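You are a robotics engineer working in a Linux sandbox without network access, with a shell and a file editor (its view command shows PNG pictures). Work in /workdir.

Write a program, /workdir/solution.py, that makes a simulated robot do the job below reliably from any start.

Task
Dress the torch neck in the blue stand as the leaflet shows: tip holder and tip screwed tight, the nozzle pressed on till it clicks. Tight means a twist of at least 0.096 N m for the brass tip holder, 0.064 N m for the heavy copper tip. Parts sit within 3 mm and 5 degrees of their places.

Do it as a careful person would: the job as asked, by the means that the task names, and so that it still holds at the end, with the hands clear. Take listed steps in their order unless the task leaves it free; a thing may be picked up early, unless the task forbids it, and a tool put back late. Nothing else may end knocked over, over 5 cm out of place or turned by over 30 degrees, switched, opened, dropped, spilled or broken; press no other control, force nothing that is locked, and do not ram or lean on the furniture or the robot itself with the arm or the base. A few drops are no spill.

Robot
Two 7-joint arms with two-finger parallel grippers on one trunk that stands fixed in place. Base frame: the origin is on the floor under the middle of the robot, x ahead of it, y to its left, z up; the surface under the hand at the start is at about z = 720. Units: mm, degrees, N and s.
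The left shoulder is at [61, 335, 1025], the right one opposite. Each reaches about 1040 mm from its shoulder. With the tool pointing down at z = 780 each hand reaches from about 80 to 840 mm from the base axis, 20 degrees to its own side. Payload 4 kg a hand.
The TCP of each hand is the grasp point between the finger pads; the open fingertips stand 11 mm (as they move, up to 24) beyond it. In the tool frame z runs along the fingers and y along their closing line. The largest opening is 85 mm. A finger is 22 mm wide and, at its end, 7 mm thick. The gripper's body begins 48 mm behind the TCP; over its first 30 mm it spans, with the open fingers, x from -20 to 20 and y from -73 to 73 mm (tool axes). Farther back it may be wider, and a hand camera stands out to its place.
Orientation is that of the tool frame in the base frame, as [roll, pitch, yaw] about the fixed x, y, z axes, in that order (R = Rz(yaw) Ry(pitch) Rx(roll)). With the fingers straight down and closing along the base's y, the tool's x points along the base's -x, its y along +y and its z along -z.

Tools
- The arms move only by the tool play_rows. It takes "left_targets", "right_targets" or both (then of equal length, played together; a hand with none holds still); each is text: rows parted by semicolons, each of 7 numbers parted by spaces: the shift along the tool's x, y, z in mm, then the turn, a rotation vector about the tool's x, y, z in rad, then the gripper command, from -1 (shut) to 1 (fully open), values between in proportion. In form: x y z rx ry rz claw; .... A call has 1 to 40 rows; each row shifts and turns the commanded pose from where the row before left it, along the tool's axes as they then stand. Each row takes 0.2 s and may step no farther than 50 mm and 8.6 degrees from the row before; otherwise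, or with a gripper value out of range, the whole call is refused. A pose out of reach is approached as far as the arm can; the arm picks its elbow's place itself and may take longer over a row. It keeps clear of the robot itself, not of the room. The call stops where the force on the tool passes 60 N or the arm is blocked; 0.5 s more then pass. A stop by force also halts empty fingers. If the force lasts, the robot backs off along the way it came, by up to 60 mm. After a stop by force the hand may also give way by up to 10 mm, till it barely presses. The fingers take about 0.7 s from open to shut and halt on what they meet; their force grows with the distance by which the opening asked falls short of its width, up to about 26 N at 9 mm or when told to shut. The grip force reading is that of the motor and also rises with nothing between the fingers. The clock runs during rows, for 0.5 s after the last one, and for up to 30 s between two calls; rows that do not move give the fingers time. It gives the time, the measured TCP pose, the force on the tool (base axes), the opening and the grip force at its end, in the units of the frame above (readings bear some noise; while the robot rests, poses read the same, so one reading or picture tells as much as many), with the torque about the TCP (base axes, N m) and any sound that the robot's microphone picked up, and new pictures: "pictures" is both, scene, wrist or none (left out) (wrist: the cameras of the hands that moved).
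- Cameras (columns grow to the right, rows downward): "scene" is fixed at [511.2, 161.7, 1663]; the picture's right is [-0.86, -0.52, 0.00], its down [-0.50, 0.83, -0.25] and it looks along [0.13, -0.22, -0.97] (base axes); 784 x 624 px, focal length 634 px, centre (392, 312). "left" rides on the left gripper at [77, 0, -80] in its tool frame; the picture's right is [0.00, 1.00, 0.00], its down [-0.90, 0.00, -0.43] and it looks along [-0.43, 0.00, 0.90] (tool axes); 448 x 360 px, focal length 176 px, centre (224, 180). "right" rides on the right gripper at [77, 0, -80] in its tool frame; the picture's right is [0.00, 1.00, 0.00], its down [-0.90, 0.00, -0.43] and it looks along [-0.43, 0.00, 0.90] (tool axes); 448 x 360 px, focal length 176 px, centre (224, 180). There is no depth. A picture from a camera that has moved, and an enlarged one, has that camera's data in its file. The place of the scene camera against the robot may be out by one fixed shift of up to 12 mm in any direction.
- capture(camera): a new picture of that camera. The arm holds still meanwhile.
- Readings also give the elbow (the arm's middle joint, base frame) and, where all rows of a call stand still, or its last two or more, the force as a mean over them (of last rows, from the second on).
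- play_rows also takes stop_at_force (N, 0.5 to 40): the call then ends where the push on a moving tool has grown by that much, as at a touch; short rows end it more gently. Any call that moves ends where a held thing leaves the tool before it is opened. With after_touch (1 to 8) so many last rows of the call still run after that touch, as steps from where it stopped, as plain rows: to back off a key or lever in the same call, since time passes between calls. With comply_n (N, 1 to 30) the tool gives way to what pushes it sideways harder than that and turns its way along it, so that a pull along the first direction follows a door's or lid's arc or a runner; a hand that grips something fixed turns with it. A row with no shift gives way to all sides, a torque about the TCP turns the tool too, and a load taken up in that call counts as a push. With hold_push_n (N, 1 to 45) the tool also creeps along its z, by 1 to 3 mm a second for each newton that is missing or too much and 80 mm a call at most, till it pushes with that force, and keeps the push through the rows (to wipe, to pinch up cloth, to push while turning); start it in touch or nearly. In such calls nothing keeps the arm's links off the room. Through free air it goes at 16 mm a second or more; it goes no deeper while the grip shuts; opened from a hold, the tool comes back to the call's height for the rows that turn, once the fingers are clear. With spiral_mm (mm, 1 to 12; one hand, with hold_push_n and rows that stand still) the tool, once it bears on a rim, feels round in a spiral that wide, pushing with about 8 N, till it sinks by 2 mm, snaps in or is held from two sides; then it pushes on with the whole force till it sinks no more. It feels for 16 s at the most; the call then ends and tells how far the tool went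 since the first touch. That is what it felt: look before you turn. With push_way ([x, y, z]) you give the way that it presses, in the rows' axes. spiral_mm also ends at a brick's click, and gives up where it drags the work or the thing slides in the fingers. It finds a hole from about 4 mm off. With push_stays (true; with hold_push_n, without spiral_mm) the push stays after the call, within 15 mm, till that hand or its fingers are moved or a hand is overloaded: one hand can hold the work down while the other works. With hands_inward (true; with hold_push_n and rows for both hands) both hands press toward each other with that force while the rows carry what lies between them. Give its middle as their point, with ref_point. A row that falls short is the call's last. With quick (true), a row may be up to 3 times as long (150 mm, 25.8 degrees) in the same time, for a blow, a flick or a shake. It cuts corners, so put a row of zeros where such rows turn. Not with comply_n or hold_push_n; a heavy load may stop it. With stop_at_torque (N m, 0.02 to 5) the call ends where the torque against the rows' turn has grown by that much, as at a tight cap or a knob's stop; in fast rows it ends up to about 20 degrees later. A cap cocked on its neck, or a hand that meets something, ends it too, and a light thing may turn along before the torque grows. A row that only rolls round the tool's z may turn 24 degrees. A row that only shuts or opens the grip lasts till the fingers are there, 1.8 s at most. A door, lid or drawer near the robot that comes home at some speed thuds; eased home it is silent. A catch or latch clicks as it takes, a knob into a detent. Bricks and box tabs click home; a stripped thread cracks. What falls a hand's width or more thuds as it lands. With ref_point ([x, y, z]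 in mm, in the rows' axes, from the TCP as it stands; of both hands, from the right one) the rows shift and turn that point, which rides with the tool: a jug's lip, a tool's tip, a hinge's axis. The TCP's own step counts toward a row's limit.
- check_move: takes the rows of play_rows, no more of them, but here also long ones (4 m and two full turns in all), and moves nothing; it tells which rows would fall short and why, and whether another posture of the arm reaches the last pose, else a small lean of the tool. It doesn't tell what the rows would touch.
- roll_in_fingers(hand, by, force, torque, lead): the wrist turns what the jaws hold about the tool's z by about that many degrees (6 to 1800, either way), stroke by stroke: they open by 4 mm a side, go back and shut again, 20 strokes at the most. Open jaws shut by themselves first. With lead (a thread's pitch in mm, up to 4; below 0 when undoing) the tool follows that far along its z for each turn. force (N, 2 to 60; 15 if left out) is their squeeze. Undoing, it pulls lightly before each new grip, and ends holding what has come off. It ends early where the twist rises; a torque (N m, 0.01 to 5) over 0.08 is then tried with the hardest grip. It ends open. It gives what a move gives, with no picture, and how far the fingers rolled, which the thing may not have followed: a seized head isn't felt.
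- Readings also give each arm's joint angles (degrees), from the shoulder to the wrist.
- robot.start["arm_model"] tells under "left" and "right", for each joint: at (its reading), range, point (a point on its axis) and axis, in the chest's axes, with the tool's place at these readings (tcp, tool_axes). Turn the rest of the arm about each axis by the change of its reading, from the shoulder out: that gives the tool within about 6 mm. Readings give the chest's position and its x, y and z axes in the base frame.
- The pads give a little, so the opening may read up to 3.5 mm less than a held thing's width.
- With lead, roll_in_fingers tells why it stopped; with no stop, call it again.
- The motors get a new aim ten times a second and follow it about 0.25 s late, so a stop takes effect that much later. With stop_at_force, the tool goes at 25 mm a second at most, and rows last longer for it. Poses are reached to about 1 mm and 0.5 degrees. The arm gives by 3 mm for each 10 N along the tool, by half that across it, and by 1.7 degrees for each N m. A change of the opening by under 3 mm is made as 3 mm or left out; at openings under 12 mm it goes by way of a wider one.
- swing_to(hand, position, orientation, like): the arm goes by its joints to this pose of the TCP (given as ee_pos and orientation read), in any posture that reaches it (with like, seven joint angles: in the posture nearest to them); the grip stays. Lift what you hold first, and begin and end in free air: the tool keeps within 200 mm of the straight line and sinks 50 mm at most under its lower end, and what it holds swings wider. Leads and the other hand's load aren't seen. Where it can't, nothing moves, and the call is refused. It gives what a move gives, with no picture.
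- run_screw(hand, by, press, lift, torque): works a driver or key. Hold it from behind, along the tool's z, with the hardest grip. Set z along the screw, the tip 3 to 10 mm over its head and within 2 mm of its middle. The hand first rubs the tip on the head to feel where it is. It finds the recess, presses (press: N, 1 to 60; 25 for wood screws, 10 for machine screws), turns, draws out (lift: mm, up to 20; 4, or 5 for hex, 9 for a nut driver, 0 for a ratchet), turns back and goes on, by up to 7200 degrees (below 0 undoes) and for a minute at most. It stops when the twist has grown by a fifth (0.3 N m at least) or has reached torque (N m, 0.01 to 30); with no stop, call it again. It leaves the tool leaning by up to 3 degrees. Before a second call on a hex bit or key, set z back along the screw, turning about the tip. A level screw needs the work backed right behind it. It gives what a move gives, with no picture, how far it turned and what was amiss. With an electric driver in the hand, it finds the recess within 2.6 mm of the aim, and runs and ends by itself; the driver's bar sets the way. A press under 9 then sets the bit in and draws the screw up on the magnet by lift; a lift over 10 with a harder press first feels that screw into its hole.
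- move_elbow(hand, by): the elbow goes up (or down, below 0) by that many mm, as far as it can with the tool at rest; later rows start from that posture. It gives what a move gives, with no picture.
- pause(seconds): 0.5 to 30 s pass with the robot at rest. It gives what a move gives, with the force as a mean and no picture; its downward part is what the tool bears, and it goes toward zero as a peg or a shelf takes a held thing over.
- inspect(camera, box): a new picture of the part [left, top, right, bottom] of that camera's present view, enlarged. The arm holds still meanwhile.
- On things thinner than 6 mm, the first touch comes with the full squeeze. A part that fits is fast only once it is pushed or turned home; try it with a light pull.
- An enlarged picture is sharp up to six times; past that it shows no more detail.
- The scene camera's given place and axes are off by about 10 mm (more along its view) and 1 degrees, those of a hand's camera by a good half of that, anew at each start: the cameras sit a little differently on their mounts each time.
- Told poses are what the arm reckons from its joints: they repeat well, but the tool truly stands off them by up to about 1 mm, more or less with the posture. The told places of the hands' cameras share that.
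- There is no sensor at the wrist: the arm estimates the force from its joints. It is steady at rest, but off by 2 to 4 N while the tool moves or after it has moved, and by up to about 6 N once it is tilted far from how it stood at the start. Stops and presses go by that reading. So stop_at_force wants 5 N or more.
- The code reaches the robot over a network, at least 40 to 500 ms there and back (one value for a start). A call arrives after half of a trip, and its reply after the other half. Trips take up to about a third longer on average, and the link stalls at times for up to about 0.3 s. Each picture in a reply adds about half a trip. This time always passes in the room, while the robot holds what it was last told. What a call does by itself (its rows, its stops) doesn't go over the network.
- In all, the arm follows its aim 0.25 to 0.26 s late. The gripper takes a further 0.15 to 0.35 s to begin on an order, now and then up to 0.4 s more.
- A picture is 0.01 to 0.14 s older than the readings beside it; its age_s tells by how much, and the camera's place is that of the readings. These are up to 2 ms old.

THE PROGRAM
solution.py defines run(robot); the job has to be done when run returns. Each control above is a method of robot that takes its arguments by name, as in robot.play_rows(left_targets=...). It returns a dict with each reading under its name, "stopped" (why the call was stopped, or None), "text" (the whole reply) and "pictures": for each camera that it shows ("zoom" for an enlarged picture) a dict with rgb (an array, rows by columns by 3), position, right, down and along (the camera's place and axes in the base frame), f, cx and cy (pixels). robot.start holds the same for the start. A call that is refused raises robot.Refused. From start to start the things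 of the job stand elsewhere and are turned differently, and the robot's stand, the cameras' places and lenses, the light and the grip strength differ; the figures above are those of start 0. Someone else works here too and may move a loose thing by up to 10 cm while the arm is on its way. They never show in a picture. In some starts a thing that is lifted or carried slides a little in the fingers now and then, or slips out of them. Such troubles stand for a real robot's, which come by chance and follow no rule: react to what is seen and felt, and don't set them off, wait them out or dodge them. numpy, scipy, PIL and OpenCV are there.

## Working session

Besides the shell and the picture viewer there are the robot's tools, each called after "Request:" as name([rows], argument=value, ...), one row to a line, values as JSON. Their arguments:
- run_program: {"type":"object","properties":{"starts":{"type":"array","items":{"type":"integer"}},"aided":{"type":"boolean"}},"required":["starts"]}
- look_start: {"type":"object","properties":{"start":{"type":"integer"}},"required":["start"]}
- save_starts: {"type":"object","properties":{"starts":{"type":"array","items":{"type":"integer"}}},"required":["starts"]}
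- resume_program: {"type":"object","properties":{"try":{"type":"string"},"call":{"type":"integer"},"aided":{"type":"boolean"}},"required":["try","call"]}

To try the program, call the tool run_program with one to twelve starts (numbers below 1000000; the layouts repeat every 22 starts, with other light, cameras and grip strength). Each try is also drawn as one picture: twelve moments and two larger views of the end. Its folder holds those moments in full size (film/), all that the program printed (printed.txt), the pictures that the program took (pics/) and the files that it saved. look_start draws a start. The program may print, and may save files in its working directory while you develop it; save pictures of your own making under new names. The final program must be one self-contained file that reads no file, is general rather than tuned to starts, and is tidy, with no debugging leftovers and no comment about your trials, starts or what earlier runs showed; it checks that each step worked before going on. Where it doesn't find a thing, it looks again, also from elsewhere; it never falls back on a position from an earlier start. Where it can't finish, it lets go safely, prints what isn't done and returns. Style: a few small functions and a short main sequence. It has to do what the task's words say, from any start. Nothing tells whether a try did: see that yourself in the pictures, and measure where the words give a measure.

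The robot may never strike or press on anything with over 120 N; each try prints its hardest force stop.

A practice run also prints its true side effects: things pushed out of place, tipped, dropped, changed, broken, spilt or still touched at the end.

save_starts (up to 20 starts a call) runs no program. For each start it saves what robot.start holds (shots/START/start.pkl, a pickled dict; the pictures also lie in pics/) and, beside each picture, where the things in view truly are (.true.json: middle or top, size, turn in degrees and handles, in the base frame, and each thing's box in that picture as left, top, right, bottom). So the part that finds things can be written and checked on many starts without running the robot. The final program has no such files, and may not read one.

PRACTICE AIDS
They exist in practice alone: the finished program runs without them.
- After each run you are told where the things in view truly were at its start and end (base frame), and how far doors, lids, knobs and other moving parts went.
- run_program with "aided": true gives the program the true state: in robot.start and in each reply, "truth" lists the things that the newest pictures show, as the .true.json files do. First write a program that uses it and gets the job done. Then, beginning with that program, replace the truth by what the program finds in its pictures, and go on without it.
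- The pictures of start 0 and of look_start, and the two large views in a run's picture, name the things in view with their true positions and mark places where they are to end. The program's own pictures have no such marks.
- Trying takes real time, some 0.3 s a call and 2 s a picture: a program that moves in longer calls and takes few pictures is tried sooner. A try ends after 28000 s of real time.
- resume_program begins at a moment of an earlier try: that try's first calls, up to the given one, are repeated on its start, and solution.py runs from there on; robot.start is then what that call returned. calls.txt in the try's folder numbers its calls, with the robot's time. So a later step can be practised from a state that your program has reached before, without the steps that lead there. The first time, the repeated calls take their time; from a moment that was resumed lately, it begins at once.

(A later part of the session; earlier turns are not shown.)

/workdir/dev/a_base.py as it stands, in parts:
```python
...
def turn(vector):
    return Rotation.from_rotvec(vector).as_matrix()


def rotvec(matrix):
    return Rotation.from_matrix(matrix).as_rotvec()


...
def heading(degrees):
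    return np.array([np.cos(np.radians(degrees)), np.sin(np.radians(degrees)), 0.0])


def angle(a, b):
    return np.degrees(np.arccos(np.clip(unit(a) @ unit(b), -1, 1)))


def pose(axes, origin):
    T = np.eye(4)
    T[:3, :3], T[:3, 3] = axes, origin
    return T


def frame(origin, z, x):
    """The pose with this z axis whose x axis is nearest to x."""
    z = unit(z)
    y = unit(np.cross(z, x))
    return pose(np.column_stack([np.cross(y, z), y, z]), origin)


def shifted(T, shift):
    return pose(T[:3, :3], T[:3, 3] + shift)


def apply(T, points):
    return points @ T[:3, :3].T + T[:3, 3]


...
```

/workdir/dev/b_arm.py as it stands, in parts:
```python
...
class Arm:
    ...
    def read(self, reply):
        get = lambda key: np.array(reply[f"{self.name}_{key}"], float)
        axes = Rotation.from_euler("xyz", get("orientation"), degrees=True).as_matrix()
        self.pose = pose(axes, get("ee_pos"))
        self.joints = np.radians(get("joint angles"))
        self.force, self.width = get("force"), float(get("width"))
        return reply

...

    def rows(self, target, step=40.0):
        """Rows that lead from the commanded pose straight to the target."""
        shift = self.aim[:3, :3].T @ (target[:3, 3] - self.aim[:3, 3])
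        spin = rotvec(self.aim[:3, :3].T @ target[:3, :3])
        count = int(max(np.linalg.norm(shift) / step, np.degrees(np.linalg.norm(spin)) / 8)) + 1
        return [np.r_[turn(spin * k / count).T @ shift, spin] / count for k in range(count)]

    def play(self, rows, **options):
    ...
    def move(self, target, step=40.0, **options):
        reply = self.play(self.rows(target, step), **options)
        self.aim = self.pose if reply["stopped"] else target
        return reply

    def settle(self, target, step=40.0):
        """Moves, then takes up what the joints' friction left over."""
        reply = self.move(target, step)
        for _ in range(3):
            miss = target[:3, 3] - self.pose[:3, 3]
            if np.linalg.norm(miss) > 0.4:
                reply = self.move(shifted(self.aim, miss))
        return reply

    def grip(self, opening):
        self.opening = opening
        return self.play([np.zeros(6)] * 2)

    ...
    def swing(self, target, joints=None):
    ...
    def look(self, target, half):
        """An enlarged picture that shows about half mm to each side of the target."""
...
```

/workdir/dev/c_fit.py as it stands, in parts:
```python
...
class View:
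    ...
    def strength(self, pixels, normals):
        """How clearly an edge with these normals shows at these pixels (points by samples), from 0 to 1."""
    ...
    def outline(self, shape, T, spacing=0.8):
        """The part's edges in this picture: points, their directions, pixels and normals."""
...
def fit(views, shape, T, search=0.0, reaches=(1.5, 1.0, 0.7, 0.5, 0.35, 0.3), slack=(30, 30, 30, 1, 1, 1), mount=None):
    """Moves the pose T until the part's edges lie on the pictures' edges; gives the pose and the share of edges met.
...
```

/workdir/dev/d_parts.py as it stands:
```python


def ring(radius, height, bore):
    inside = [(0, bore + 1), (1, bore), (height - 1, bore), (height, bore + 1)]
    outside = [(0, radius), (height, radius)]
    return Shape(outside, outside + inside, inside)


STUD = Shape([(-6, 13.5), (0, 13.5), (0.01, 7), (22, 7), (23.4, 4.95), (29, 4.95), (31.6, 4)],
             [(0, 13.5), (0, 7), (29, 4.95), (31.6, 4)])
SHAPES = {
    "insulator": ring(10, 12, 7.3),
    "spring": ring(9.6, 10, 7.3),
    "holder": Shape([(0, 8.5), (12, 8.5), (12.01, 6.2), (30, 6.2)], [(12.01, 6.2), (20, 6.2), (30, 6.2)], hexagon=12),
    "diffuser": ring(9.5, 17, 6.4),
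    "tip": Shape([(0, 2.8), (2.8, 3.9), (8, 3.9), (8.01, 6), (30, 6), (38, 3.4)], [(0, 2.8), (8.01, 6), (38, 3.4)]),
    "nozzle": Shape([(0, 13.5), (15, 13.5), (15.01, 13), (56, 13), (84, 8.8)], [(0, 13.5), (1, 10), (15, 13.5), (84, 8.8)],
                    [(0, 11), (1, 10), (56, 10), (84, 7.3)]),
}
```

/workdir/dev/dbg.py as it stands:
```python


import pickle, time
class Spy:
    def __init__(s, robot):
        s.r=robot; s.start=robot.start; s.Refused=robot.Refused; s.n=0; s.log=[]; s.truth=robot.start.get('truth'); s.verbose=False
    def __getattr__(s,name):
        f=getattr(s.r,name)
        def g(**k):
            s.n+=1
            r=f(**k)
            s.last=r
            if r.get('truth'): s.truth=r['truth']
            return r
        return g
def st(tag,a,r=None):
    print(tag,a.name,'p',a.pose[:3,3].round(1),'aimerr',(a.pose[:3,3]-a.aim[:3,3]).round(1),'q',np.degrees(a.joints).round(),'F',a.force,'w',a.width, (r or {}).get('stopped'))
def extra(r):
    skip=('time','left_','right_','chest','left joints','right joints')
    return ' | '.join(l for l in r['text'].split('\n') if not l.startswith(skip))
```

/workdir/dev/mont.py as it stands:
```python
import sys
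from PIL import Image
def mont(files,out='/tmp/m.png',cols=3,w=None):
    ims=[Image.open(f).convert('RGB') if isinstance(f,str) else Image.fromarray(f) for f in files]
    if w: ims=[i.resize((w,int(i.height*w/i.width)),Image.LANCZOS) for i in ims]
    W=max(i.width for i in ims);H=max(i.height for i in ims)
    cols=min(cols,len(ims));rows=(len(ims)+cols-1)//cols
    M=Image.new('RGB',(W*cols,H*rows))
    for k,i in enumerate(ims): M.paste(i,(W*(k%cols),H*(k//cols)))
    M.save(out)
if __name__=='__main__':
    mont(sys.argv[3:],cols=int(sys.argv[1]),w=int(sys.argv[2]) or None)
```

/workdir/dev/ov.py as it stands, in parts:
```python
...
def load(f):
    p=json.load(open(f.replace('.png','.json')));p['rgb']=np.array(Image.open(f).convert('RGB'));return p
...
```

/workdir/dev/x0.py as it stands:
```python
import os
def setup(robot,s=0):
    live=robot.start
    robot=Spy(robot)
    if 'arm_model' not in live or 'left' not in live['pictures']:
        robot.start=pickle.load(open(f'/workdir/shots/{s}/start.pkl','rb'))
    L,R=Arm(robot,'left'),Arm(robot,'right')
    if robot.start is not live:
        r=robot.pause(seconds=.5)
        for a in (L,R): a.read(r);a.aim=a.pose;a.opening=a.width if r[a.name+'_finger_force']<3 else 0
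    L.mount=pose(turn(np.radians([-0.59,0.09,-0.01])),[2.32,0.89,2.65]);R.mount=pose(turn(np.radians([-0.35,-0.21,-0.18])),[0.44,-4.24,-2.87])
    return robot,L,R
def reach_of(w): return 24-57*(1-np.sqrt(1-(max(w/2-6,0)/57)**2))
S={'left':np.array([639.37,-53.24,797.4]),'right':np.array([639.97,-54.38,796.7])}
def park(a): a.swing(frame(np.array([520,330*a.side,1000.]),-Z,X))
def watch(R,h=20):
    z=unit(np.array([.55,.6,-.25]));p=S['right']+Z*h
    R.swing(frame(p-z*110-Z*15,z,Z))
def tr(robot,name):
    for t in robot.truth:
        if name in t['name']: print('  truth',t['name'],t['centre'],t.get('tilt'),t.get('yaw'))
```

View /tmp/m.png

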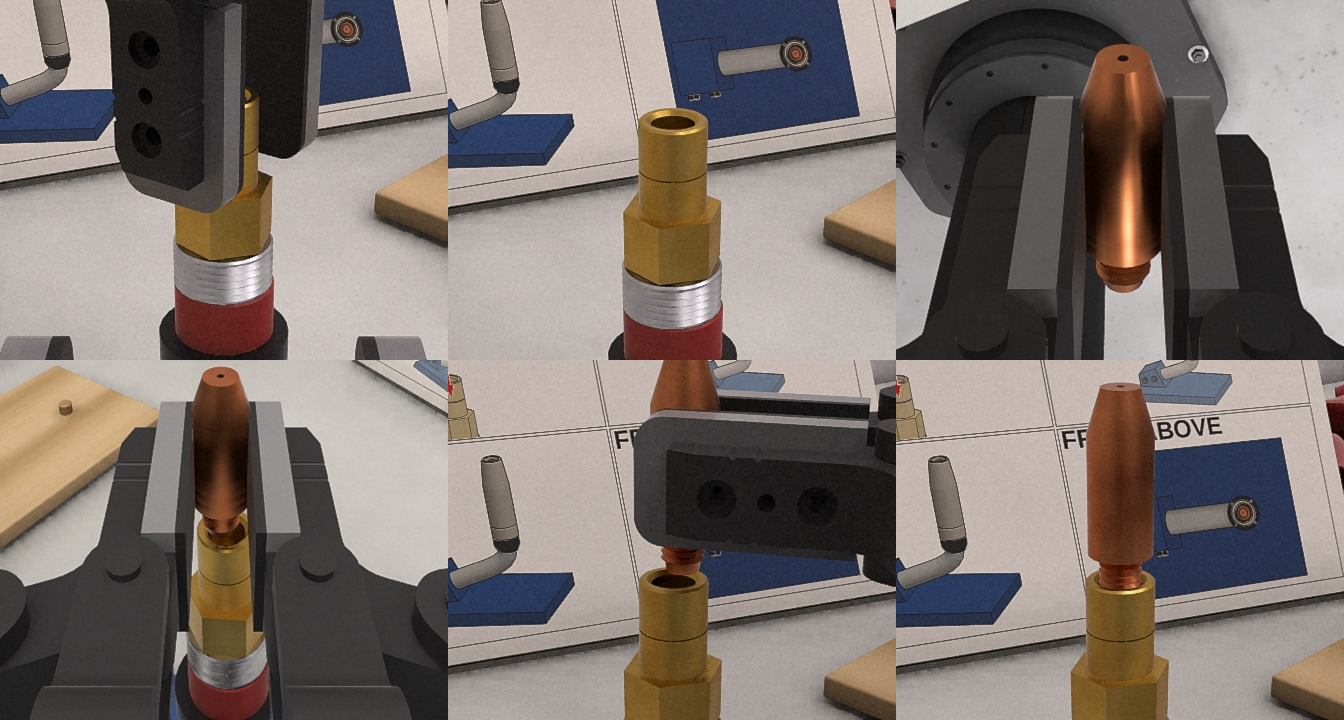

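View /workdir/runs/014_start0/film.png

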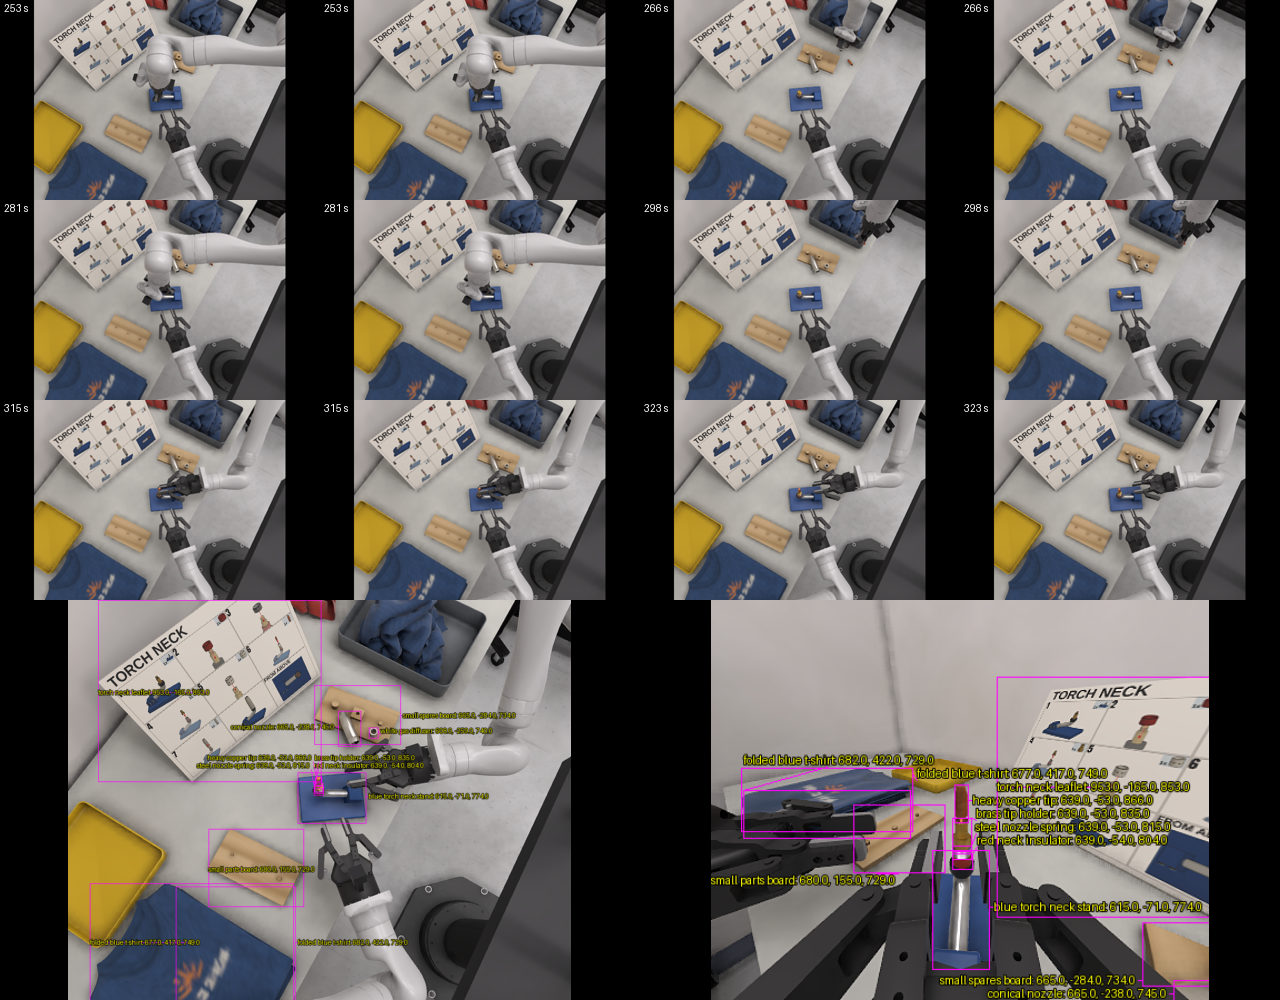

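```bash
cd /workdir; cat > dev/t4.py <<'E'
def run(robot):
    robot,L,R=setup(robot)
    print(R.pose[:3,3],R.width,R.opening)
    G=R.aim
    r=R.move(shifted(G,Z*200));print(extra(r));st('up',R,r)
    P=frame(S['right']+Z*(35+7+24),-Z,Y)
    r=R.move(shifted(P,Z*24));print(extra(r));st('over',R,r);print({k:v for k,v in r.items() if not k.startswith(('left','right','chest','truth','text','pictures'))})
    r=robot.pause(seconds=1);print(extra(r),r['right_width'])
E
cat dev/a_base.py dev/b_arm.py dev/c_fit.py dev/d_parts.py dev/dbg.py dev/x0.py dev/t4.py > solution.py
```

```text
(no output)
```

Request:
resume_program(try="runs/014_start0", call=93, aided=true)

```text
start 0: the program ran to its end; ended at 277 s after 4 calls; force stops 0; side effects: neck diffuser is still touched; picture: runs/015_start0/film.png
truly, at the start (base frame, mm): blue torch neck stand middle [615.0, -71.0, 774.0], turned 36.0 degrees; red neck insulator middle [572.0, 68.0, 726.0], turned -129.0 degrees; steel nozzle spring middle [660.0, 49.0, 725.0], turned -152.0 degrees; white gas diffuser middle [590.0, -386.0, 728.0], turned 157.0 degrees; brass tip holder middle [650.0, 135.0, 740.0], turned -5.0 degrees; heavy copper tip middle [519.0, -343.0, 726.0], turned -24.0 degrees; conical nozzle middle [667.0, -236.0, 745.0], turned -145.0 degrees; small spares board middle [665.0, -284.0, 734.0], turned -83.0 degrees; small parts board middle [680.0, 155.0, 729.0], turned -86.0 degrees
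truly, at the end (base frame, mm): blue torch neck stand middle [615.0, -71.0, 774.0], turned 36.0 degrees; red neck insulator middle [639.0, -53.0, 804.0], turned -130.0 degrees; steel nozzle spring middle [639.0, -53.0, 815.0], turned -154.0 degrees; white gas diffuser middle [638.0, -55.0, 864.0], turned 164.0 degrees; brass tip holder middle [639.0, -53.0, 835.0], turned 156.0 degrees; heavy copper tip middle [519.0, -343.0, 726.0], turned -24.0 degrees; conical nozzle middle [667.0, -236.0, 745.0], turned -145.0 degrees; small parts board middle [680.0, 155.0, 729.0], turned -86.0 degrees; small spares board middle [665.0, -284.0, 734.0], turned -83.0 degrees; torch neck leaflet middle [953.0, -165.0, 853.0], turned -107.0 degrees; folded blue t-shirt middle [677.0, 417.0, 749.0], turned -89.0 degrees; folded blue t-shirt middle [682.0, 422.0, 729.0], turned -91.0 degrees
[ 590.1 -385.7  751.2] 19.1 0

up right p [ 590.2 -385.3  951.3] aimerr [0.1 0.4 0.1] q [-10.  35.  -6.  76.   4.  70.  93.] F [ 1.8 -0.3  0.2] w 18.9 None

over right p [638.7 -54.2 885.3] aimerr [-1.3  0.2 -1.4] q [24. 54. -5. 52.  4. 75. 63.] F [ 0.9 -1.1  0.2] w 18.9 None
{'stopped': None, 'time': 274.9}
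 18.9
```

```bash
cd /workdir; cat > dev/t4.py <<'E'
def run(robot):
    robot,L,R=setup(robot)
    def see(n='tip',h=60,half=32):
        L.look(S['left']+Z*h,half)
        return [(t['centre'],t['tilt'],t['yaw']) for t in robot.truth if t['name'].endswith(n)]
    R.look(R.pose[:3,3]-Z*30,35)
    P=frame(S['right']+Z*(35+7+24),-Z,Y)
    R.settle(shifted(P,Z*22));R.look(R.pose[:3,3]-Z*30,35);print(see('diffuser'))
    r=R.move(shifted(P,-Z*2),1.5,stop_at_force=6);print('diff',R.pose[2,3]-P[2,3],R.force,r['stopped']);print(see('diffuser',45))
    R.grip(30);R.move(shifted(P,Z*70));print(see('diffuser',40))
    o=np.array([501.3,-336.4,726]);d=heading(-24.2)
    G=frame(o+d*20+Z*19,-Z,d)
    R.swing(shifted(G,Z*190));R.grip(24);R.move(shifted(G,Z*20));R.settle(G);R.grip(0);st('grip',R);R.move(shifted(G,Z*200))
    held=np.linalg.inv(G)@frame(o,d,Z)
    v=R.look(apply(R.pose@held,Z*19),25)
    T,q=fit([v],SHAPES['tip'],R.pose@held,search=2,slack=(2,2,2,.1,.1,.1));held=np.linalg.inv(R.pose)@T;print(held.round(2)[:3,2:].T,q)
    Q=frame(S['right']+Z*53+heading(40)*1.5,Z,-heading(40));P=Q@np.linalg.inv(held)
    R.swing(shifted(P,Z*80));R.settle(shifted(P,Z*3));st('over',R)
    R.look(S['right']+Z*50,40);print(see())
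    for k in range(10):
        r=R.move(shifted(R.aim,-Z*1),1);print(round(R.pose[2,3]-P[2,3],1),R.force,extra(r),end=';')
        if k==0: f0=R.force
        if R.force[2]-f0[2]>4:break
    r=R.grip(24);R.move(shifted(R.aim,-R.aim[:3,2]*60));print(see())
    R.move(shifted(R.aim,Z*80))
    R.swing(frame(S['right']+Z*150,-Z,X));st('above',R)
    print(robot.n)
E
cat dev/a_base.py dev/b_arm.py dev/c_fit.py dev/d_parts.py dev/dbg.py dev/x0.py dev/t4.py > solution.py; tail -3 runs/015_start0/calls.txt
```

```text
95 272.4 s play_rows
96 274.9 s play_rows
97 276.7 s pause
```

Request:
resume_program(try="runs/015_start0", call=97, aided=true)

```text
start 0: the program ran to its end; ended at 349 s after 51 calls; force stops 0; side effects: none; picture: runs/016_start0/film.png
truly, at the start (base frame, mm): blue torch neck stand middle [615.0, -71.0, 774.0], turned 36.0 degrees; red neck insulator middle [572.0, 68.0, 726.0], turned -129.0 degrees; steel nozzle spring middle [660.0, 49.0, 725.0], turned -152.0 degrees; white gas diffuser middle [590.0, -386.0, 728.0], turned 157.0 degrees; brass tip holder middle [650.0, 135.0, 740.0], turned -5.0 degrees; heavy copper tip middle [519.0, -343.0, 726.0], turned -24.0 degrees; conical nozzle middle [667.0, -236.0, 745.0], turned -145.0 degrees; small spares board middle [665.0, -284.0, 734.0], turned -83.0 degrees; small parts board middle [680.0, 155.0, 729.0], turned -86.0 degrees
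truly, at the end (base frame, mm): blue torch neck stand middle [615.0, -71.0, 774.0], turned 36.0 degrees; red neck insulator middle [639.0, -53.0, 804.0], turned -130.0 degrees; steel nozzle spring middle [639.0, -53.0, 815.0], turned -154.0 degrees; white gas diffuser middle [781.0, -180.0, 728.0], turned 18.0 degrees; brass tip holder middle [639.0, -53.0, 835.0], turned 156.0 degrees; heavy copper tip middle [639.0, -53.0, 866.0], turned -131.0 degrees; conical nozzle middle [667.0, -236.0, 745.0], turned -142.0 degrees; small parts board middle [680.0, 155.0, 729.0], turned -86.0 degrees; small spares board middle [665.0, -284.0, 734.0], turned -83.0 degrees; torch neck leaflet middle [953.0, -165.0, 853.0], turned -107.0 degrees; folded blue t-shirt middle [677.0, 417.0, 749.0], turned -89.0 degrees; folded blue t-shirt middle [682.0, 422.0, 729.0], turned -91.0 degrees
[([639.0, -56.0, 862.0], 0, 162.0)]
diff 18.59999999999991 [ 2.5 -1.9  1.7] stopped in row 7 (right hand): the force on the tool changed by as much as was asked; the commanded pose now lies on the row's line, as far along as the tool got
[([640.0, -55.0, 859.0], 0, 162.0)]
[([781.0, -180.0, 728.0], 0, 18.0)]
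grip right p [ 519.4 -344.5  744.9] aimerr [-0.5  0.1 -0.4] q [ -4.  45.  -2. 104.   3.  31. -25.] F [ 4.5 -1.8  2.5] w 12.0 None
[[ 1.000e+00 -1.000e-02  2.000e-02]
 [-1.897e+01  6.200e-01  1.959e+01]] 0.6589725535728214
over right p [625.2 -65.7 871.4] aimerr [ 0.1 -0.7  0.6] q [-18.  80. -38. 121.  40. -76.  39.] F [-1.5 -2.  -0.3] w 11.5 None
[([639.0, -53.0, 871.0], 1, -132.0)]
1.8 [-1.6 -1.3 -0.7] ;0.6 [-0.8 -0.3 -1.7] ;0.7 [-0.9 -0.3 -1.6] ;-1.1 [ 0.3 -2.4  1. ] ;-2.4 [ 2.4 -3.4 -0.7] ;-2.4 [ 1.5 -3.9  1.3] ;-2.4 [ 1.3 -4.2  2.7] ;-2.4 [ 1.  -4.3  4. ] ;[([639.0, -53.0, 866.0], 0, -131.0)]
above right p [639.8 -54.8 946.8] aimerr [-0.2 -0.4  0.1] q [ 22.  52.  -8.  44.   7.  85. -28.] F [ 3.  -1.8  1.7] w 23.7 None
51
```

```bash
cd /workdir; python3 dev/mont.py 3 0 $(ls runs/016_start0/pics/*zoom.png | head -6)
```

```text
(no output)
```

View /tmp/m.png

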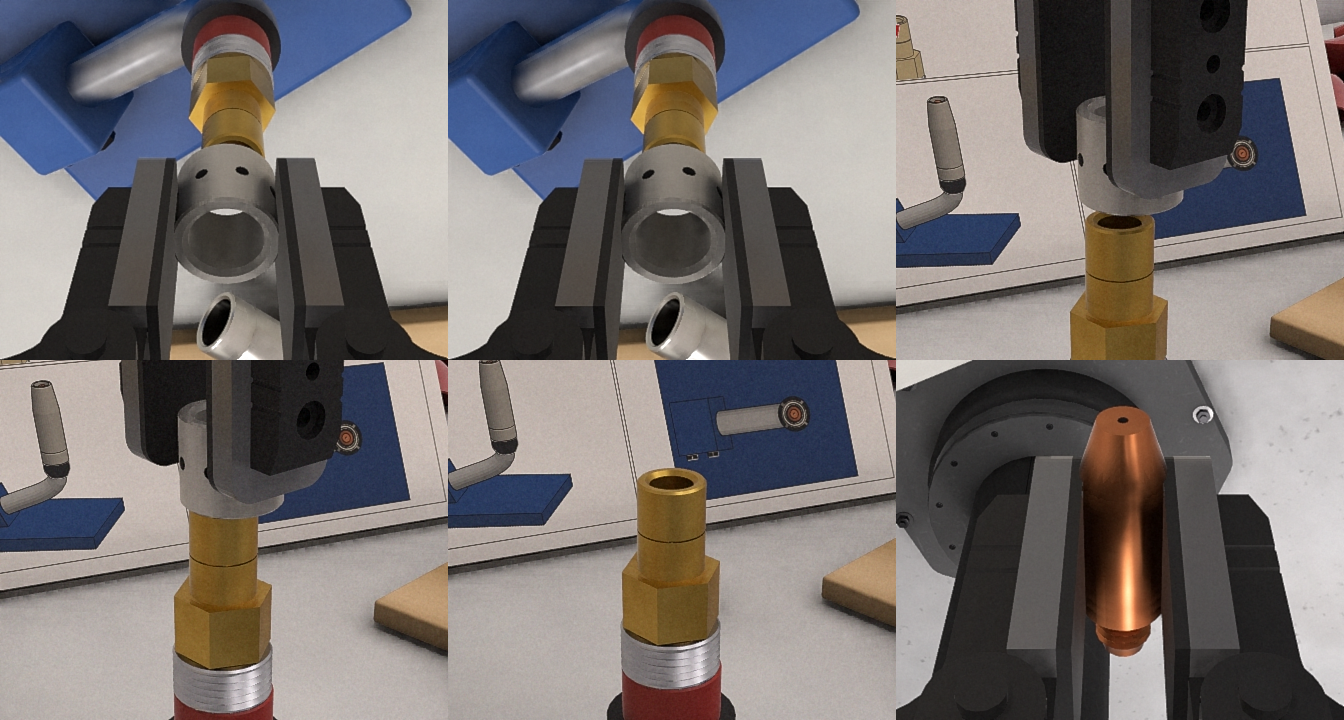

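```bash
cd /workdir; tail -2 runs/016_start0/calls.txt; python3 -c "
import pickle
s=pickle.load(open('shots/0/start.pkl','rb'));print(s['arm_model']['right']['range'],s['arm_model']['left']['range'])"
cat > dev/t4.py <<'E'
def run(robot):
    robot,L,R=setup(robot)
    def see(n='tip',h=60,half=32):
        L.look(S['left']+Z*h,half)
        return [(t['centre'],t['tilt'],t['yaw']) for t in robot.truth if t['name'].endswith(n)]
    print(see())
    P=frame(S['right']+Z*(60+24),-Z,X)
    R.grip(24)
    R.settle(P);st('at',R)
    R.move(P@pose(turn(-Z*np.radians(90)),0*Z))
    R.settle(R.aim);st('at',R)
    A=R.aim
    for k in range(12):
        R.grip(0);w=R.width;z0=R.pose[2,3];f0=R.force;q0=R.joints[6]
        r=R.play([np.r_[0,0,1.25/18,0,0,np.radians(20)]]*9,stop_at_torque=0.08)
        print(k,w,'turned',np.degrees(R.joints[6]-q0).round(),'dz',round(R.pose[2,3]-z0,1),f0,R.force,r['right_ft_torque'],r['right_finger_force'],extra(r)[:100])
        R.aim=R.pose
        R.grip(20)
        d=np.degrees(np.arctan2(A[:3,0]@R.pose[:3,1],A[:3,0]@R.pose[:3,0]))
        q=R.joints[6]-q0
        R.play([np.r_[0,0,0,0,0,-q/9]]*9);R.aim=R.pose;A=shifted(A,-Z*.6);R.settle(A)
        print('   ',see() if k%2 else '')
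    print(robot.n)
E
cat dev/a_base.py dev/b_arm.py dev/c_fit.py dev/d_parts.py dev/dbg.py dev/x0.py dev/t4.py > solution.py
```

```text
147 346.8 s swing_to
148 348.8 s swing_to
[[-175.0, 175.0], [-126.0, 126.0], [-175.0, 175.0], [2.0, 145.0], [-175.0, 175.0], [-117.0, 117.0], [-175.0, 175.0]] [[-175.0, 175.0], [-126.0, 126.0], [-175.0, 175.0], [2.0, 145.0], [-175.0, 175.0], [-117.0, 117.0], [-175.0, 175.0]]
```

Request:
resume_program(try="runs/016_start0", call=148, aided=true)

```text
start 0: the program ran to its end; ended at 486 s after 111 calls; force stops 0; side effects: none; picture: runs/017_start0/film.png
truly, at the start (base frame, mm): blue torch neck stand middle [615.0, -71.0, 774.0], turned 36.0 degrees; red neck insulator middle [572.0, 68.0, 726.0], turned -129.0 degrees; steel nozzle spring middle [660.0, 49.0, 725.0], turned -152.0 degrees; white gas diffuser middle [590.0, -386.0, 728.0], turned 157.0 degrees; brass tip holder middle [650.0, 135.0, 740.0], turned -5.0 degrees; heavy copper tip middle [519.0, -343.0, 726.0], turned -24.0 degrees; conical nozzle middle [667.0, -236.0, 745.0], turned -145.0 degrees; small spares board middle [665.0, -284.0, 734.0], turned -83.0 degrees; small parts board middle [680.0, 155.0, 729.0], turned -86.0 degrees
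truly, at the end (base frame, mm): blue torch neck stand middle [620.0, -73.0, 774.0], turned 32.0 degrees; red neck insulator middle [645.0, -58.0, 804.0], turned -133.0 degrees; steel nozzle spring middle [646.0, -57.0, 815.0], turned -158.0 degrees; white gas diffuser middle [630.0, -162.0, 730.0], turned -144.0 degrees; brass tip holder middle [645.0, -57.0, 835.0], turned 152.0 degrees; heavy copper tip middle [645.0, -57.0, 866.0], turned -98.0 degrees; conical nozzle middle [667.0, -236.0, 745.0], turned -145.0 degrees; small parts board middle [680.0, 155.0, 729.0], turned -86.0 degrees; small spares board middle [665.0, -284.0, 734.0], turned -83.0 degrees; torch neck leaflet middle [953.0, -165.0, 853.0], turned -107.0 degrees; folded blue t-shirt middle [677.0, 417.0, 749.0], turned -89.0 degrees; folded blue t-shirt middle [682.0, 422.0, 729.0], turned -91.0 degrees
8 -54.2 881. ] aimerr [-0.6 -0.3 -0. ] q [ 16.  56. -25.  51.  21.  76.  54.] F [ 2.5 -0.7  1.4] w 23.7 None
0 12.0 turned -8.0 dz 0.0 [ 2.4 -1.2  1.3] [ 0.8 -3.1  0.9] [0.46, 0.19, -0.1] 25.5 stopped in row 2 (right hand): the torque grew by the amount asked; the commanded pose is now the me
    
1 12.0 turned -150.0 dz -0.1 [ 0.6 -1.8  1.4] [ 0.7 -0.2  2.5] [-0.07, 0.2, 0.05] 26.0 
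    [([639.0, -53.0, 866.0], 0, 36.0)]
2 12.0 turned 0.0 dz 0.0 [ 2.7 -2.6  1.2] [ 2.7 -2.3  1.3] [0.5, 0.39, -0.11] 25.8 right hand out of reach, approached as far as the arm can: row 1 (row 1: joint 7 at its end (1 is at
    
3 12.0 turned 0.0 dz 0.0 [ 1.  -5.9  0.3] [ 1.1 -5.9  0.3] [0.1, 0.46, -0.08] 25.7 right hand out of reach, approached as far as the arm can: row 1 (row 1: joint 7 at its end (1 is at
    [([639.0, -53.0, 866.0], 0, 37.0)]
4 12.0 turned 0.0 dz 0.0 [  1.  -10.2   2.4] [  1.  -10.3   2.4] [0.07, 0.59, -0.06] 25.6 right hand out of reach, approached as far as the arm can: row 1 (row 1: joint 7 at its end (1 is at
    
5 10.8 turned -1.0 dz 0.0 [6.5 7.2 0.7] [6.  5.8 0.1] [0.41, 0.27, -0.19] 26.1 right hand out of reach, approached as far as the arm can: row 1 (row 1: joint 7 at its end (1 is at
    [([646.0, -57.0, 866.0], 0, -125.0)]
6 0.0 turned -5.0 dz -0.4 [ 3.6 -1.5  1. ] [ 0.8 -1.9  0.2] [0.23, 0.31, -0.07] 20.2 right hand out of reach, approached as far as the arm can: row 1 (row 1: joint 7 at its end (1 is at
    
7 0.0 turned 0.0 dz 0.0 [2.5 0.  1. ] [ 2.5 -0.1  1. ] [-0.05, 0.29, -0.11] 20.7 right hand out of reach, approached as far as the arm can: row 1 (row 1: joint 7 at its end (1 is at
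    [([645.0, -57.0, 866.0], 0, -98.0)]
8 0.0 turned 0.0 dz 0.0 [ 1.8 -0.7  1.7] [ 1.7 -0.7  1.7] [0.02, 0.22, -0.16] 21.0 right hand out of reach, approached as far as the arm can: row 1 (row 1: joint 7 at its end (1 is at
    
9 0.0 turned 0.0 dz 0.0 [ 3.7 -1.1  0.1] [ 3.7 -1.   0.2] [0.04, 0.57, -0.02] 20.9 right hand out of reach, approached as far as the arm can: row 1 (row 1: joint 7 at its end (1 is at
    [([645.0, -57.0, 866.0], 0, -98.0)]
10 0.0 turned 0.0 dz 0.0 [ 3.  -1.4  0.6] [ 3.  -1.3  0.6] [0.11, 0.44, -0.09] 20.7 right hand out of reach, approached as far as the arm can: row 1 (row 1: joint 7 at its end (1 is at
    
11 0.0 turned 0.0 dz 0.0 [ 2.2 -2.2 -0.4] [ 2.1 -2.1 -0.5] [0.17, 0.24, -0.12] 21.2 right hand out of reach, approached as far as the arm can: row 1 (row 1: joint 7 at its end (1 is at
    [([645.0, -57.0, 866.0], 0, -98.0)]
111
```

```bash
cd /workdir; python3 - <<'E'
import re
s=open('dev/b_arm.py').read()
a=s.index("    def rows(self");b=s.index("    def settle")
s=s[:a]+'''    def follow(self, poses, **options):
        """Plays one row for each pose."""
        claw = np.clip(self.opening / 42.5 - 1, -1, 1)
        for first in range(0, len(poses), 40):
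            part = poses[first:first + 40]
            steps = [np.linalg.inv(a) @ b for a, b in zip([self.aim] + part, part)]
            text = "; ".join(" ".join(f"{v:.5f}" for v in [*T[:3, 3], *rotvec(T[:3, :3]), claw]) for T in steps)
            reply = self.read(self.robot.play_rows(**{f"{self.name}_targets": text}, pictures="none", **options))
            self.aim = self.pose if reply["stopped"] else part[-1]
            if reply["stopped"]:
                break
        return reply

    def move(self, target, step=40.0, **options):
        return self.follow(line(self.aim, target, step), **options)

'''+s[b:]
s=s.replace("return self.play([np.zeros(6)] * 2)","return self.follow([self.aim] * 2)")
open('dev/b_arm.py','w').write(s)
s=open('dev/a_base.py').read()
s+='''

def line(start, end, step):
    """Poses that lead straight from one pose to another."""
    shift, spin = end[:3, 3] - start[:3, 3], rotvec(end[:3, :3] @ start[:3, :3].T)
    count = int(max(np.linalg.norm(shift) / step, np.degrees(np.linalg.norm(spin)) / 8)) + 1
    return [pose(turn(spin * t) @ start[:3, :3], start[:3, 3] + shift * t) for t in np.arange(1, count + 1) / count]
'''
open('dev/a_base.py','w').write(s)
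E
cat > dev/t4.py <<'E'
def run(robot):
    robot,L,R=setup(robot)
    def see(n='tip',h=60,half=32):
        L.look(S['left']+Z*h,half)
        return [(t['centre'],t['tilt'],t['yaw']) for t in robot.truth if t['name'].endswith(n)]
    R.grip(24)
    at=lambda a,h: frame(S['right']+Z*(60+24+h),-Z,heading(a))
    R.settle(at(0,0));st('at',R)
    h=0
    for k in range(14):
        R.settle(at(60,h))
        R.grip(0);w=R.width;z0=R.pose[2,3];f0=R.force;q0=R.joints[6]
        r=R.follow([at(60-a,h-1.25*a/360) for a in range(8,177,8)],stop_at_torque=0.08)
        t=np.degrees(q0-R.joints[6]);h-=1.25*t/360
        print(k,w,'turned',t.round(),'dz',round(R.pose[2,3]-z0,1),f0,R.force,r['right_ft_torque'],r['right_finger_force'],extra(r)[:100])
        R.grip(20)
        print('   ',see() if k%2 else '')
    print(robot.n)
E
cat dev/a_base.py dev/b_arm.py dev/c_fit.py dev/d_parts.py dev/dbg.py dev/x0.py dev/t4.py > solution.py
```

```text
(no output)
```

Request:
resume_program(try="runs/016_start0", call=148, aided=true)

```text
start 0: the program ran to its end; ended at 503 s after 93 calls; force stops 0; side effects: none; picture: runs/018_start0/film.png
truly, at the start (base frame, mm): blue torch neck stand middle [615.0, -71.0, 774.0], turned 36.0 degrees; red neck insulator middle [572.0, 68.0, 726.0], turned -129.0 degrees; steel nozzle spring middle [660.0, 49.0, 725.0], turned -152.0 degrees; white gas diffuser middle [590.0, -386.0, 728.0], turned 157.0 degrees; brass tip holder middle [650.0, 135.0, 740.0], turned -5.0 degrees; heavy copper tip middle [519.0, -343.0, 726.0], turned -24.0 degrees; conical nozzle middle [667.0, -236.0, 745.0], turned -145.0 degrees; small spares board middle [665.0, -284.0, 734.0], turned -83.0 degrees; small parts board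 middle [680.0, 155.0, 729.0], turned -86.0 degrees
truly, at the end (base frame, mm): blue torch neck stand middle [615.0, -71.0, 774.0], turned 36.0 degrees; red neck insulator middle [640.0, -53.0, 804.0], turned -130.0 degrees; steel nozzle spring middle [639.0, -53.0, 815.0], turned -154.0 degrees; white gas diffuser middle [630.0, -162.0, 730.0], turned -144.0 degrees; brass tip holder middle [639.0, -53.0, 835.0], turned 156.0 degrees; heavy copper tip middle [639.0, -53.0, 862.0], turned -152.0 degrees; conical nozzle middle [667.0, -236.0, 745.0], turned -145.0 degrees; small parts board middle [680.0, 155.0, 729.0], turned -86.0 degrees; small spares board middle [665.0, -284.0, 734.0], turned -83.0 degrees; torch neck leaflet middle [953.0, -165.0, 853.0], turned -107.0 degrees; folded blue t-shirt middle [677.0, 417.0, 749.0], turned -89.0 degrees; folded blue t-shirt middle [682.0, 422.0, 729.0], turned -91.0 degrees
 the amount asked; the commanded pose is now the me
    
1 12.0 turned 15.0 dz -0.1 [ 2.1 -0.8 -0.3] [ 2.7 -0.1  0.1] [-0.03, 0.28, -0.06] 25.9 stopped in row 4 (right hand): the torque grew by the amount asked; the commanded pose is now the me
    [([639.0, -53.0, 866.0], 0, 179.0)]
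2 12.0 turned 124.0 dz -0.3 [ 2.9 -2.2  1.7] [ 3.1 -1.6  2. ] [0.09, 0.37, -0.15] 25.8 stopped in row 19 (right hand): the torque grew by the amount asked; the commanded pose is now the m
    
3 12.0 turned 160.0 dz -0.1 [0.6 0.6 0. ] [ 1.9 -3.  -0.2] [0.44, 0.21, -0.02] 26.1 
    [([639.0, -53.0, 865.0], 0, -131.0)]
4 11.5 turned 67.0 dz -0.2 [ 1.6 -0.6  0.5] [ 1.7 -2.8  0.8] [0.26, 0.25, -0.12] 25.5 stopped in row 10 (right hand): the torque grew by the amount asked; the commanded pose is now the m
    
5 12.0 turned 26.0 dz -0.1 [ 2.5 -4.1  0.5] [ 3.1 -0.4  0.7] [-0.04, 0.25, -0.1] 25.5 stopped in row 5 (right hand): the torque grew by the amount asked; the commanded pose is now the me
    [([639.0, -53.0, 865.0], 0, 127.0)]
6 12.0 turned 19.0 dz 0.0 [ 2.9 -1.4  0.6] [ 3.  -1.6  1. ] [0.31, 0.41, -0.13] 25.8 stopped in row 4 (right hand): the torque grew by the amount asked; the commanded pose is now the me
    
7 12.0 turned 160.0 dz -0.4 [ 2.2 -0.1  0.6] [2.5 1.5 0.9] [0.09, 0.14, 0.0] 26.4 
    [([639.0, -53.0, 864.0], 0, -70.0)]
8 12.0 turned 160.0 dz -0.3 [ 2.7 -1.4  1.6] [ 0.5 -0.1 -0.4] [-0.02, 0.13, -0.03] 25.7 
    
9 11.5 turned 137.0 dz -0.3 [ 1.9 -0.7 -0.1] [ 2.1 -1.  -0.9] [0.07, 0.42, -0.09] 26.2 stopped in row 21 (right hand): the torque grew by the amount asked; the commanded pose is now the m
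    [([639.0, -53.0, 863.0], 0, -36.0)]
10 12.0 turned 23.0 dz 0.0 [ 3.9 -1.4  0.1] [ 3.1  0.1 -0.2] [-0.08, 0.31, -0.06] 25.5 stopped in row 5 (right hand): the torque grew by the amount asked; the commanded pose is now the me
    
11 12.0 turned 50.0 dz -0.1 [ 3.6 -2.6  1.2] [ 4.2 -1.7  1.5] [0.22, 0.58, -0.07] 25.8 stopped in row 8 (right hand): the torque grew by the amount asked; the commanded pose is now the me
    [([639.0, -53.0, 863.0], 0, -117.0)]
12 12.0 turned 12.0 dz 0.0 [ 2.1  1.3 -0.4] [3.4 0.2 0.9] [0.11, 0.49, 0.04] 25.7 stopped in row 3 (right hand): the torque grew by the amount asked; the commanded pose is now the me
    
13 11.5 turned 21.0 dz 0.0 [ 1.8 -2.6 -0.2] [ 4.  -2.7  2.2] [0.26, 0.45, -0.05] 25.5 stopped in row 5 (right hand): the torque grew by the amount asked; the commanded pose is now the me
    [([639.0, -53.0, 862.0], 0, -152.0)]
93
```

```bash
cd /workdir; tail -1 runs/018_start0/calls.txt; cat > dev/t4.py <<'E'
def run(robot):
    robot,L,R=setup(robot)
    def see(n='tip',h=60,half=32):
        L.look(S['left']+Z*h,half)
        return [(t['centre'][2],t['yaw']) for t in robot.truth if t['name'].endswith(n)]
    R.grip(20)
    at=lambda a,h: frame(S['right']+Z*(60+24+h),-Z,heading(a))
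    h=-3.5
    for k,tq in enumerate([.12,.12,.12,.12,.1,.1,.14,.14,.17,.17,.2,.25,5]):
        R.settle(at(60,h))
        R.grip(0);w=R.width;z0=R.pose[2,3];f0=R.force;a0=R.pose[:3,0]
        r=R.follow([at(60-a,h-1.25*a/360) for a in range(4,121,4)],stop_at_torque=tq)
        t=angle(a0,R.pose[:3,0])
        print(tq,w,'turned',t.round(),R.force,r['right_ft_torque'][2],extra(r)[:20],r.get('sound'),end='')
        R.grip(20)
        print(see())
    print(robot.n)
E
cat dev/a_base.py dev/b_arm.py dev/c_fit.py dev/d_parts.py dev/dbg.py dev/x0.py dev/t4.py > solution.py
```

```text
241 503.3 s inspect
```

Request:
resume_program(try="runs/018_start0", call=241, aided=true)

```text
start 0: the program ran to its end; ended at 651 s after 82 calls; force stops 0; side effects: none; picture: runs/019_start0/film.png
truly, at the start (base frame, mm): blue torch neck stand middle [615.0, -71.0, 774.0], turned 36.0 degrees; red neck insulator middle [572.0, 68.0, 726.0], turned -129.0 degrees; steel nozzle spring middle [660.0, 49.0, 725.0], turned -152.0 degrees; white gas diffuser middle [590.0, -386.0, 728.0], turned 157.0 degrees; brass tip holder middle [650.0, 135.0, 740.0], turned -5.0 degrees; heavy copper tip middle [519.0, -343.0, 726.0], turned -24.0 degrees; conical nozzle middle [667.0, -236.0, 745.0], turned -145.0 degrees; small spares board middle [665.0, -284.0, 734.0], turned -83.0 degrees; small parts board middle [680.0, 155.0, 729.0], turned -86.0 degrees
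truly, at the end (base frame, mm): blue torch neck stand middle [615.0, -71.0, 774.0], turned 36.0 degrees; red neck insulator middle [640.0, -53.0, 804.0], turned -130.0 degrees; steel nozzle spring middle [640.0, -53.0, 815.0], turned -154.0 degrees; white gas diffuser middle [630.0, -162.0, 730.0], turned -144.0 degrees; brass tip holder middle [639.0, -53.0, 835.0], turned 153.0 degrees; heavy copper tip middle [639.0, -53.0, 861.0], turned -135.0 degrees; conical nozzle middle [667.0, -236.0, 745.0], turned -145.0 degrees; small parts board middle [680.0, 155.0, 729.0], turned -86.0 degrees; small spares board middle [665.0, -284.0, 734.0], turned -83.0 degrees; torch neck leaflet middle [953.0, -165.0, 853.0], turned -107.0 degrees; folded blue t-shirt middle [677.0, 417.0, 749.0], turned -89.0 degrees; folded blue t-shirt middle [682.0, 422.0, 729.0], turned -91.0 degrees
0.12 11.5 turned 120.0 [ 1.5 -1.8  0.2] -0.08  None[(862.0, 88.0)]
0.12 12.0 turned 120.0 [ 3.1 -1.4  0.4] -0.13  None[(862.0, -32.0)]
0.12 12.0 turned 59.0 [ 3.8 -0.8  0.7] 0.06 stopped in row 16 (r None[(861.0, -91.0)]
0.12 12.0 turned 39.0 [ 1.2 -0.7  1.3] -0.1 stopped in row 11 (r None[(861.0, -125.0)]
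0.1 12.0 turned 7.0 [ 1.9 -1.7  0.1] -0.22 stopped in row 3 (ri None[(861.0, -128.0)]
0.1 12.0 turned 1.0 [3.1 0.4 0.7] -0.11 stopped in row 2 (ri None[(861.0, -130.0)]
0.14 11.5 turned 2.0 [ 1.7 -0.6  0.2] -0.14 stopped in row 2 (ri None[(861.0, -131.0)]
0.14 11.5 turned 30.0 [ 1.9 -0.4  0.2] -0.16 stopped in row 9 (ri None[(861.0, -134.0)]
0.17 12.0 turned 12.0 [ 2.7 -1.4  0.6] -0.04 stopped in row 4 (ri None[(861.0, -135.0)]
0.17 12.0 turned 120.0 [ 1.7 -2.3  1. ] -0.02  None[(861.0, -135.0)]
0.2 12.0 turned 120.0 [ 3.2 -0.3 -1.6] 0.09  None[(861.0, -135.0)]
0.25 12.0 turned 120.0 [ 3.8 -1.7  0.3] -0.05  None[(861.0, -135.0)]
5 12.0 turned 120.0 [ 2.  -2.8  1.3] 0.09  None[(861.0, -135.0)]
82
```

```bash
cd /workdir; tail -1 runs/019_start0/calls.txt; cat > dev/t4.py <<'E'
def run(robot):
    robot,L,R=setup(robot)
    def see(n='nozzle',h=45,half=50):
        L.look(S['left']+Z*h,half)
        return [(t['centre'],t['tilt']) for t in robot.truth if t['name'].endswith(n)]
    R.grip(50);R.move(shifted(R.aim,Z*70))
    c=np.array([667,-236,745.])
    views=[]
    R.swing(frame(c+[-30,0,150],-Z,X))
    for d in ([-30,0,80],[-30,-50,80],[10,0,100]):
        R.move(frame(c+d,-Z,X));views.append(R.look(c,55))
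    best=[]
    for h in range(0,360,15):
        for e in (-10,0,10):
            d=heading(h)*np.cos(np.radians(e))+Z*np.sin(np.radians(e))
            T=frame(c-d*42,d,Z)
            best.append((np.mean([v.strength(o[2][:,None],o[3]).mean() for v in views for o in [v.outline(SHAPES['nozzle'],T,2)]]),h,e,T))
    best.sort(key=lambda b:-b[0])
    T,q=max((fit(views,SHAPES['nozzle'],b[3],search=3) for b in best[:6]),key=lambda f:f[1])
    print(T.round(2),q)
    d=T[:3,2]
    G=frame(apply(T,Z*42),-Z+d*d[2],d);G=G@pose(np.eye(3),-Z*13)
    R.swing(shifted(G,Z*150));R.grip(42);R.move(G@pose(np.eye(3),-Z*40));R.settle(G);R.grip(0);st('grip',R);r=R.move(shifted(G,Z*200));print(extra(r))
    held=np.linalg.inv(G)@T
    v=R.look(apply(R.pose@held,Z*42),60)
    T,q=fit([v],SHAPES['nozzle'],R.pose@held,search=2,slack=(2,2,2,.1,.1,.1));held=np.linalg.inv(R.pose)@T;print(held.round(2)[:3,2:].T,q)
    Q=frame(S['right']+heading(40)*1.0,Z,-heading(40));P=Q@np.linalg.inv(held)
    R.swing(shifted(P,Z*130));R.settle(shifted(P,Z*88));st('over',R)
    R.look(S['right']+Z*90,70);print(see(h=90))
    r=R.move(shifted(P,Z*26),3,stop_at_force=6);print(round(R.pose[2,3]-P[2,3],1),R.force,extra(r),see())
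    for k in range(30):
        r=R.move(shifted(R.aim,-Z*1.5),2);print(round(R.pose[2,3]-P[2,3],1),R.force,extra(r),r.get('sound'),end=';')
        if k==0: f0=R.force
        if R.force[2]-f0[2]>28:break
    print(r.keys())
    print(see())
    r=R.grip(42);R.move(shifted(R.aim,-R.aim[:3,2]*60));print(see())
    print(robot.n)
E
cat dev/a_base.py dev/b_arm.py dev/c_fit.py dev/d_parts.py dev/dbg.py dev/x0.py dev/t4.py > solution.py
```

```text
323 650.6 s inspect
```

Request:
resume_program(try="runs/019_start0", call=323, aided=true)

```text
start 0: the program ran to its end; ended at 720 s after 52 calls; force stops 0; side effects: none; picture: runs/020_start0/film.png
truly, at the start (base frame, mm): blue torch neck stand middle [615.0, -71.0, 774.0], turned 36.0 degrees; red neck insulator middle [572.0, 68.0, 726.0], turned -129.0 degrees; steel nozzle spring middle [660.0, 49.0, 725.0], turned -152.0 degrees; white gas diffuser middle [590.0, -386.0, 728.0], turned 157.0 degrees; brass tip holder middle [650.0, 135.0, 740.0], turned -5.0 degrees; heavy copper tip middle [519.0, -343.0, 726.0], turned -24.0 degrees; conical nozzle middle [667.0, -236.0, 745.0], turned -145.0 degrees; small spares board middle [665.0, -284.0, 734.0], turned -83.0 degrees; small parts board middle [680.0, 155.0, 729.0], turned -86.0 degrees
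truly, at the end (base frame, mm): blue torch neck stand middle [615.0, -71.0, 774.0], turned 36.0 degrees; red neck insulator middle [640.0, -53.0, 804.0], turned -130.0 degrees; steel nozzle spring middle [640.0, -53.0, 815.0], turned -154.0 degrees; white gas diffuser middle [630.0, -162.0, 730.0], turned -144.0 degrees; brass tip holder middle [639.0, -53.0, 835.0], turned 153.0 degrees; heavy copper tip middle [639.0, -53.0, 861.0], turned -135.0 degrees; conical nozzle middle [682.0, -248.0, 745.0], turned -128.0 degrees; small parts board middle [680.0, 155.0, 729.0], turned -86.0 degrees; small spares board middle [665.0, -285.0, 734.0], turned -83.0 degrees; torch neck leaflet middle [953.0, -165.0, 853.0], turned -107.0 degrees; folded blue t-shirt middle [677.0, 417.0, 749.0], turned -89.0 degrees; folded blue t-shirt middle [682.0, 422.0, 729.0], turned -91.0 degrees
[[ 6.0000e-02  5.0000e-01 -8.7000e-01  7.0387e+02]
 [ 9.0000e-02  8.6000e-01  5.0000e-01 -2.5651e+02]
 [ 9.9000e-01 -1.1000e-01  0.0000e+00  7.4651e+02]
 [ 0.0000e+00  0.0000e+00  0.0000e+00  1.0000e+00]] 0.29747045583947745
grip right p [ 667.3 -235.6  759.3] aimerr [-0.2 -0.3 -0.4] q [  6.  58.  -6.  66.   6.  56. 137.] F [ 1.9 -3.2 -0.4] w 26.9 None
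stopped in row 4 (right hand): the held thing left the tool; the commanded pose is now the measured one
[[ 1.000e+00 -0.000e+00 -2.000e-02]
 [-4.265e+01 -1.000e-02  1.214e+01]] 0.10464439414994257
over right p [631.5 -59.7 927.2] aimerr [-0.6  0.4 -0.7] q [-10.  68. -37. 126.  22. -82.  34.] F [-1.5 -0.6 -2.6] w 0.0 None
[([682.0, -248.0, 745.0], 89)]
51.8 [ 1.  -2.   0.5] stopped in row 15 (right hand): the force on the tool changed by as much as was asked; the commanded pose now lies on the row's line, as far along as the tool got [([682.0, -248.0, 745.0], 89)]
51.7 [ 1.  -1.9  2.2]  None;51.6 [ 0.3 -2.5  5.1]  None;51.5 [-0.1 -2.8  6.7]  None;51.4 [-0.8 -3.3  9.5]  None;51.4 [-1.1 -3.6 11. ]  None;51.3 [-1.9 -4.1 13.9]  None;51.3 [-2.1 -4.3 15.3]  None;51.1 [-3.1 -4.9 17.9]  None;51.1 [-3.4 -5.1 19.2]  None;51.1 [-2.1 -4.5 21.1]  None;51.0 [-2.6 -4.6 22.2]  None;51.0 [-3.  -5.  24.7]  None;51.0 [-3.3 -5.3 26.3]  None;50.9 [-4.1 -5.9 29.3]  None;50.9 [-4.3 -6.4 30.8]  None;dict_keys(['stopped', 'text', 'time', 'left_ee_pos', 'left_orientation', 'left_force', 'left_ft_torque', 'left_width', 'left_finger_force', 'left_joint angles', 'left_elbow', 'right_ee_pos', 'right_orientation', 'right_force', 'right_ft_torque', 'right_width', 'right_finger_force', 'right_joint angles', 'right_elbow', "right joints allow a turn about the tool's z of", 'chest position', 'chest axes', 'truth', 'pictures'])
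[([682.0, -248.0, 745.0], 89)]
[([682.0, -248.0, 745.0], 89)]
52
```

```bash
cd /workdir; python3 dev/mont.py 3 0 $(ls runs/020_start0/pics/*zoom.png | head -6)
```

```text
(no output)
```

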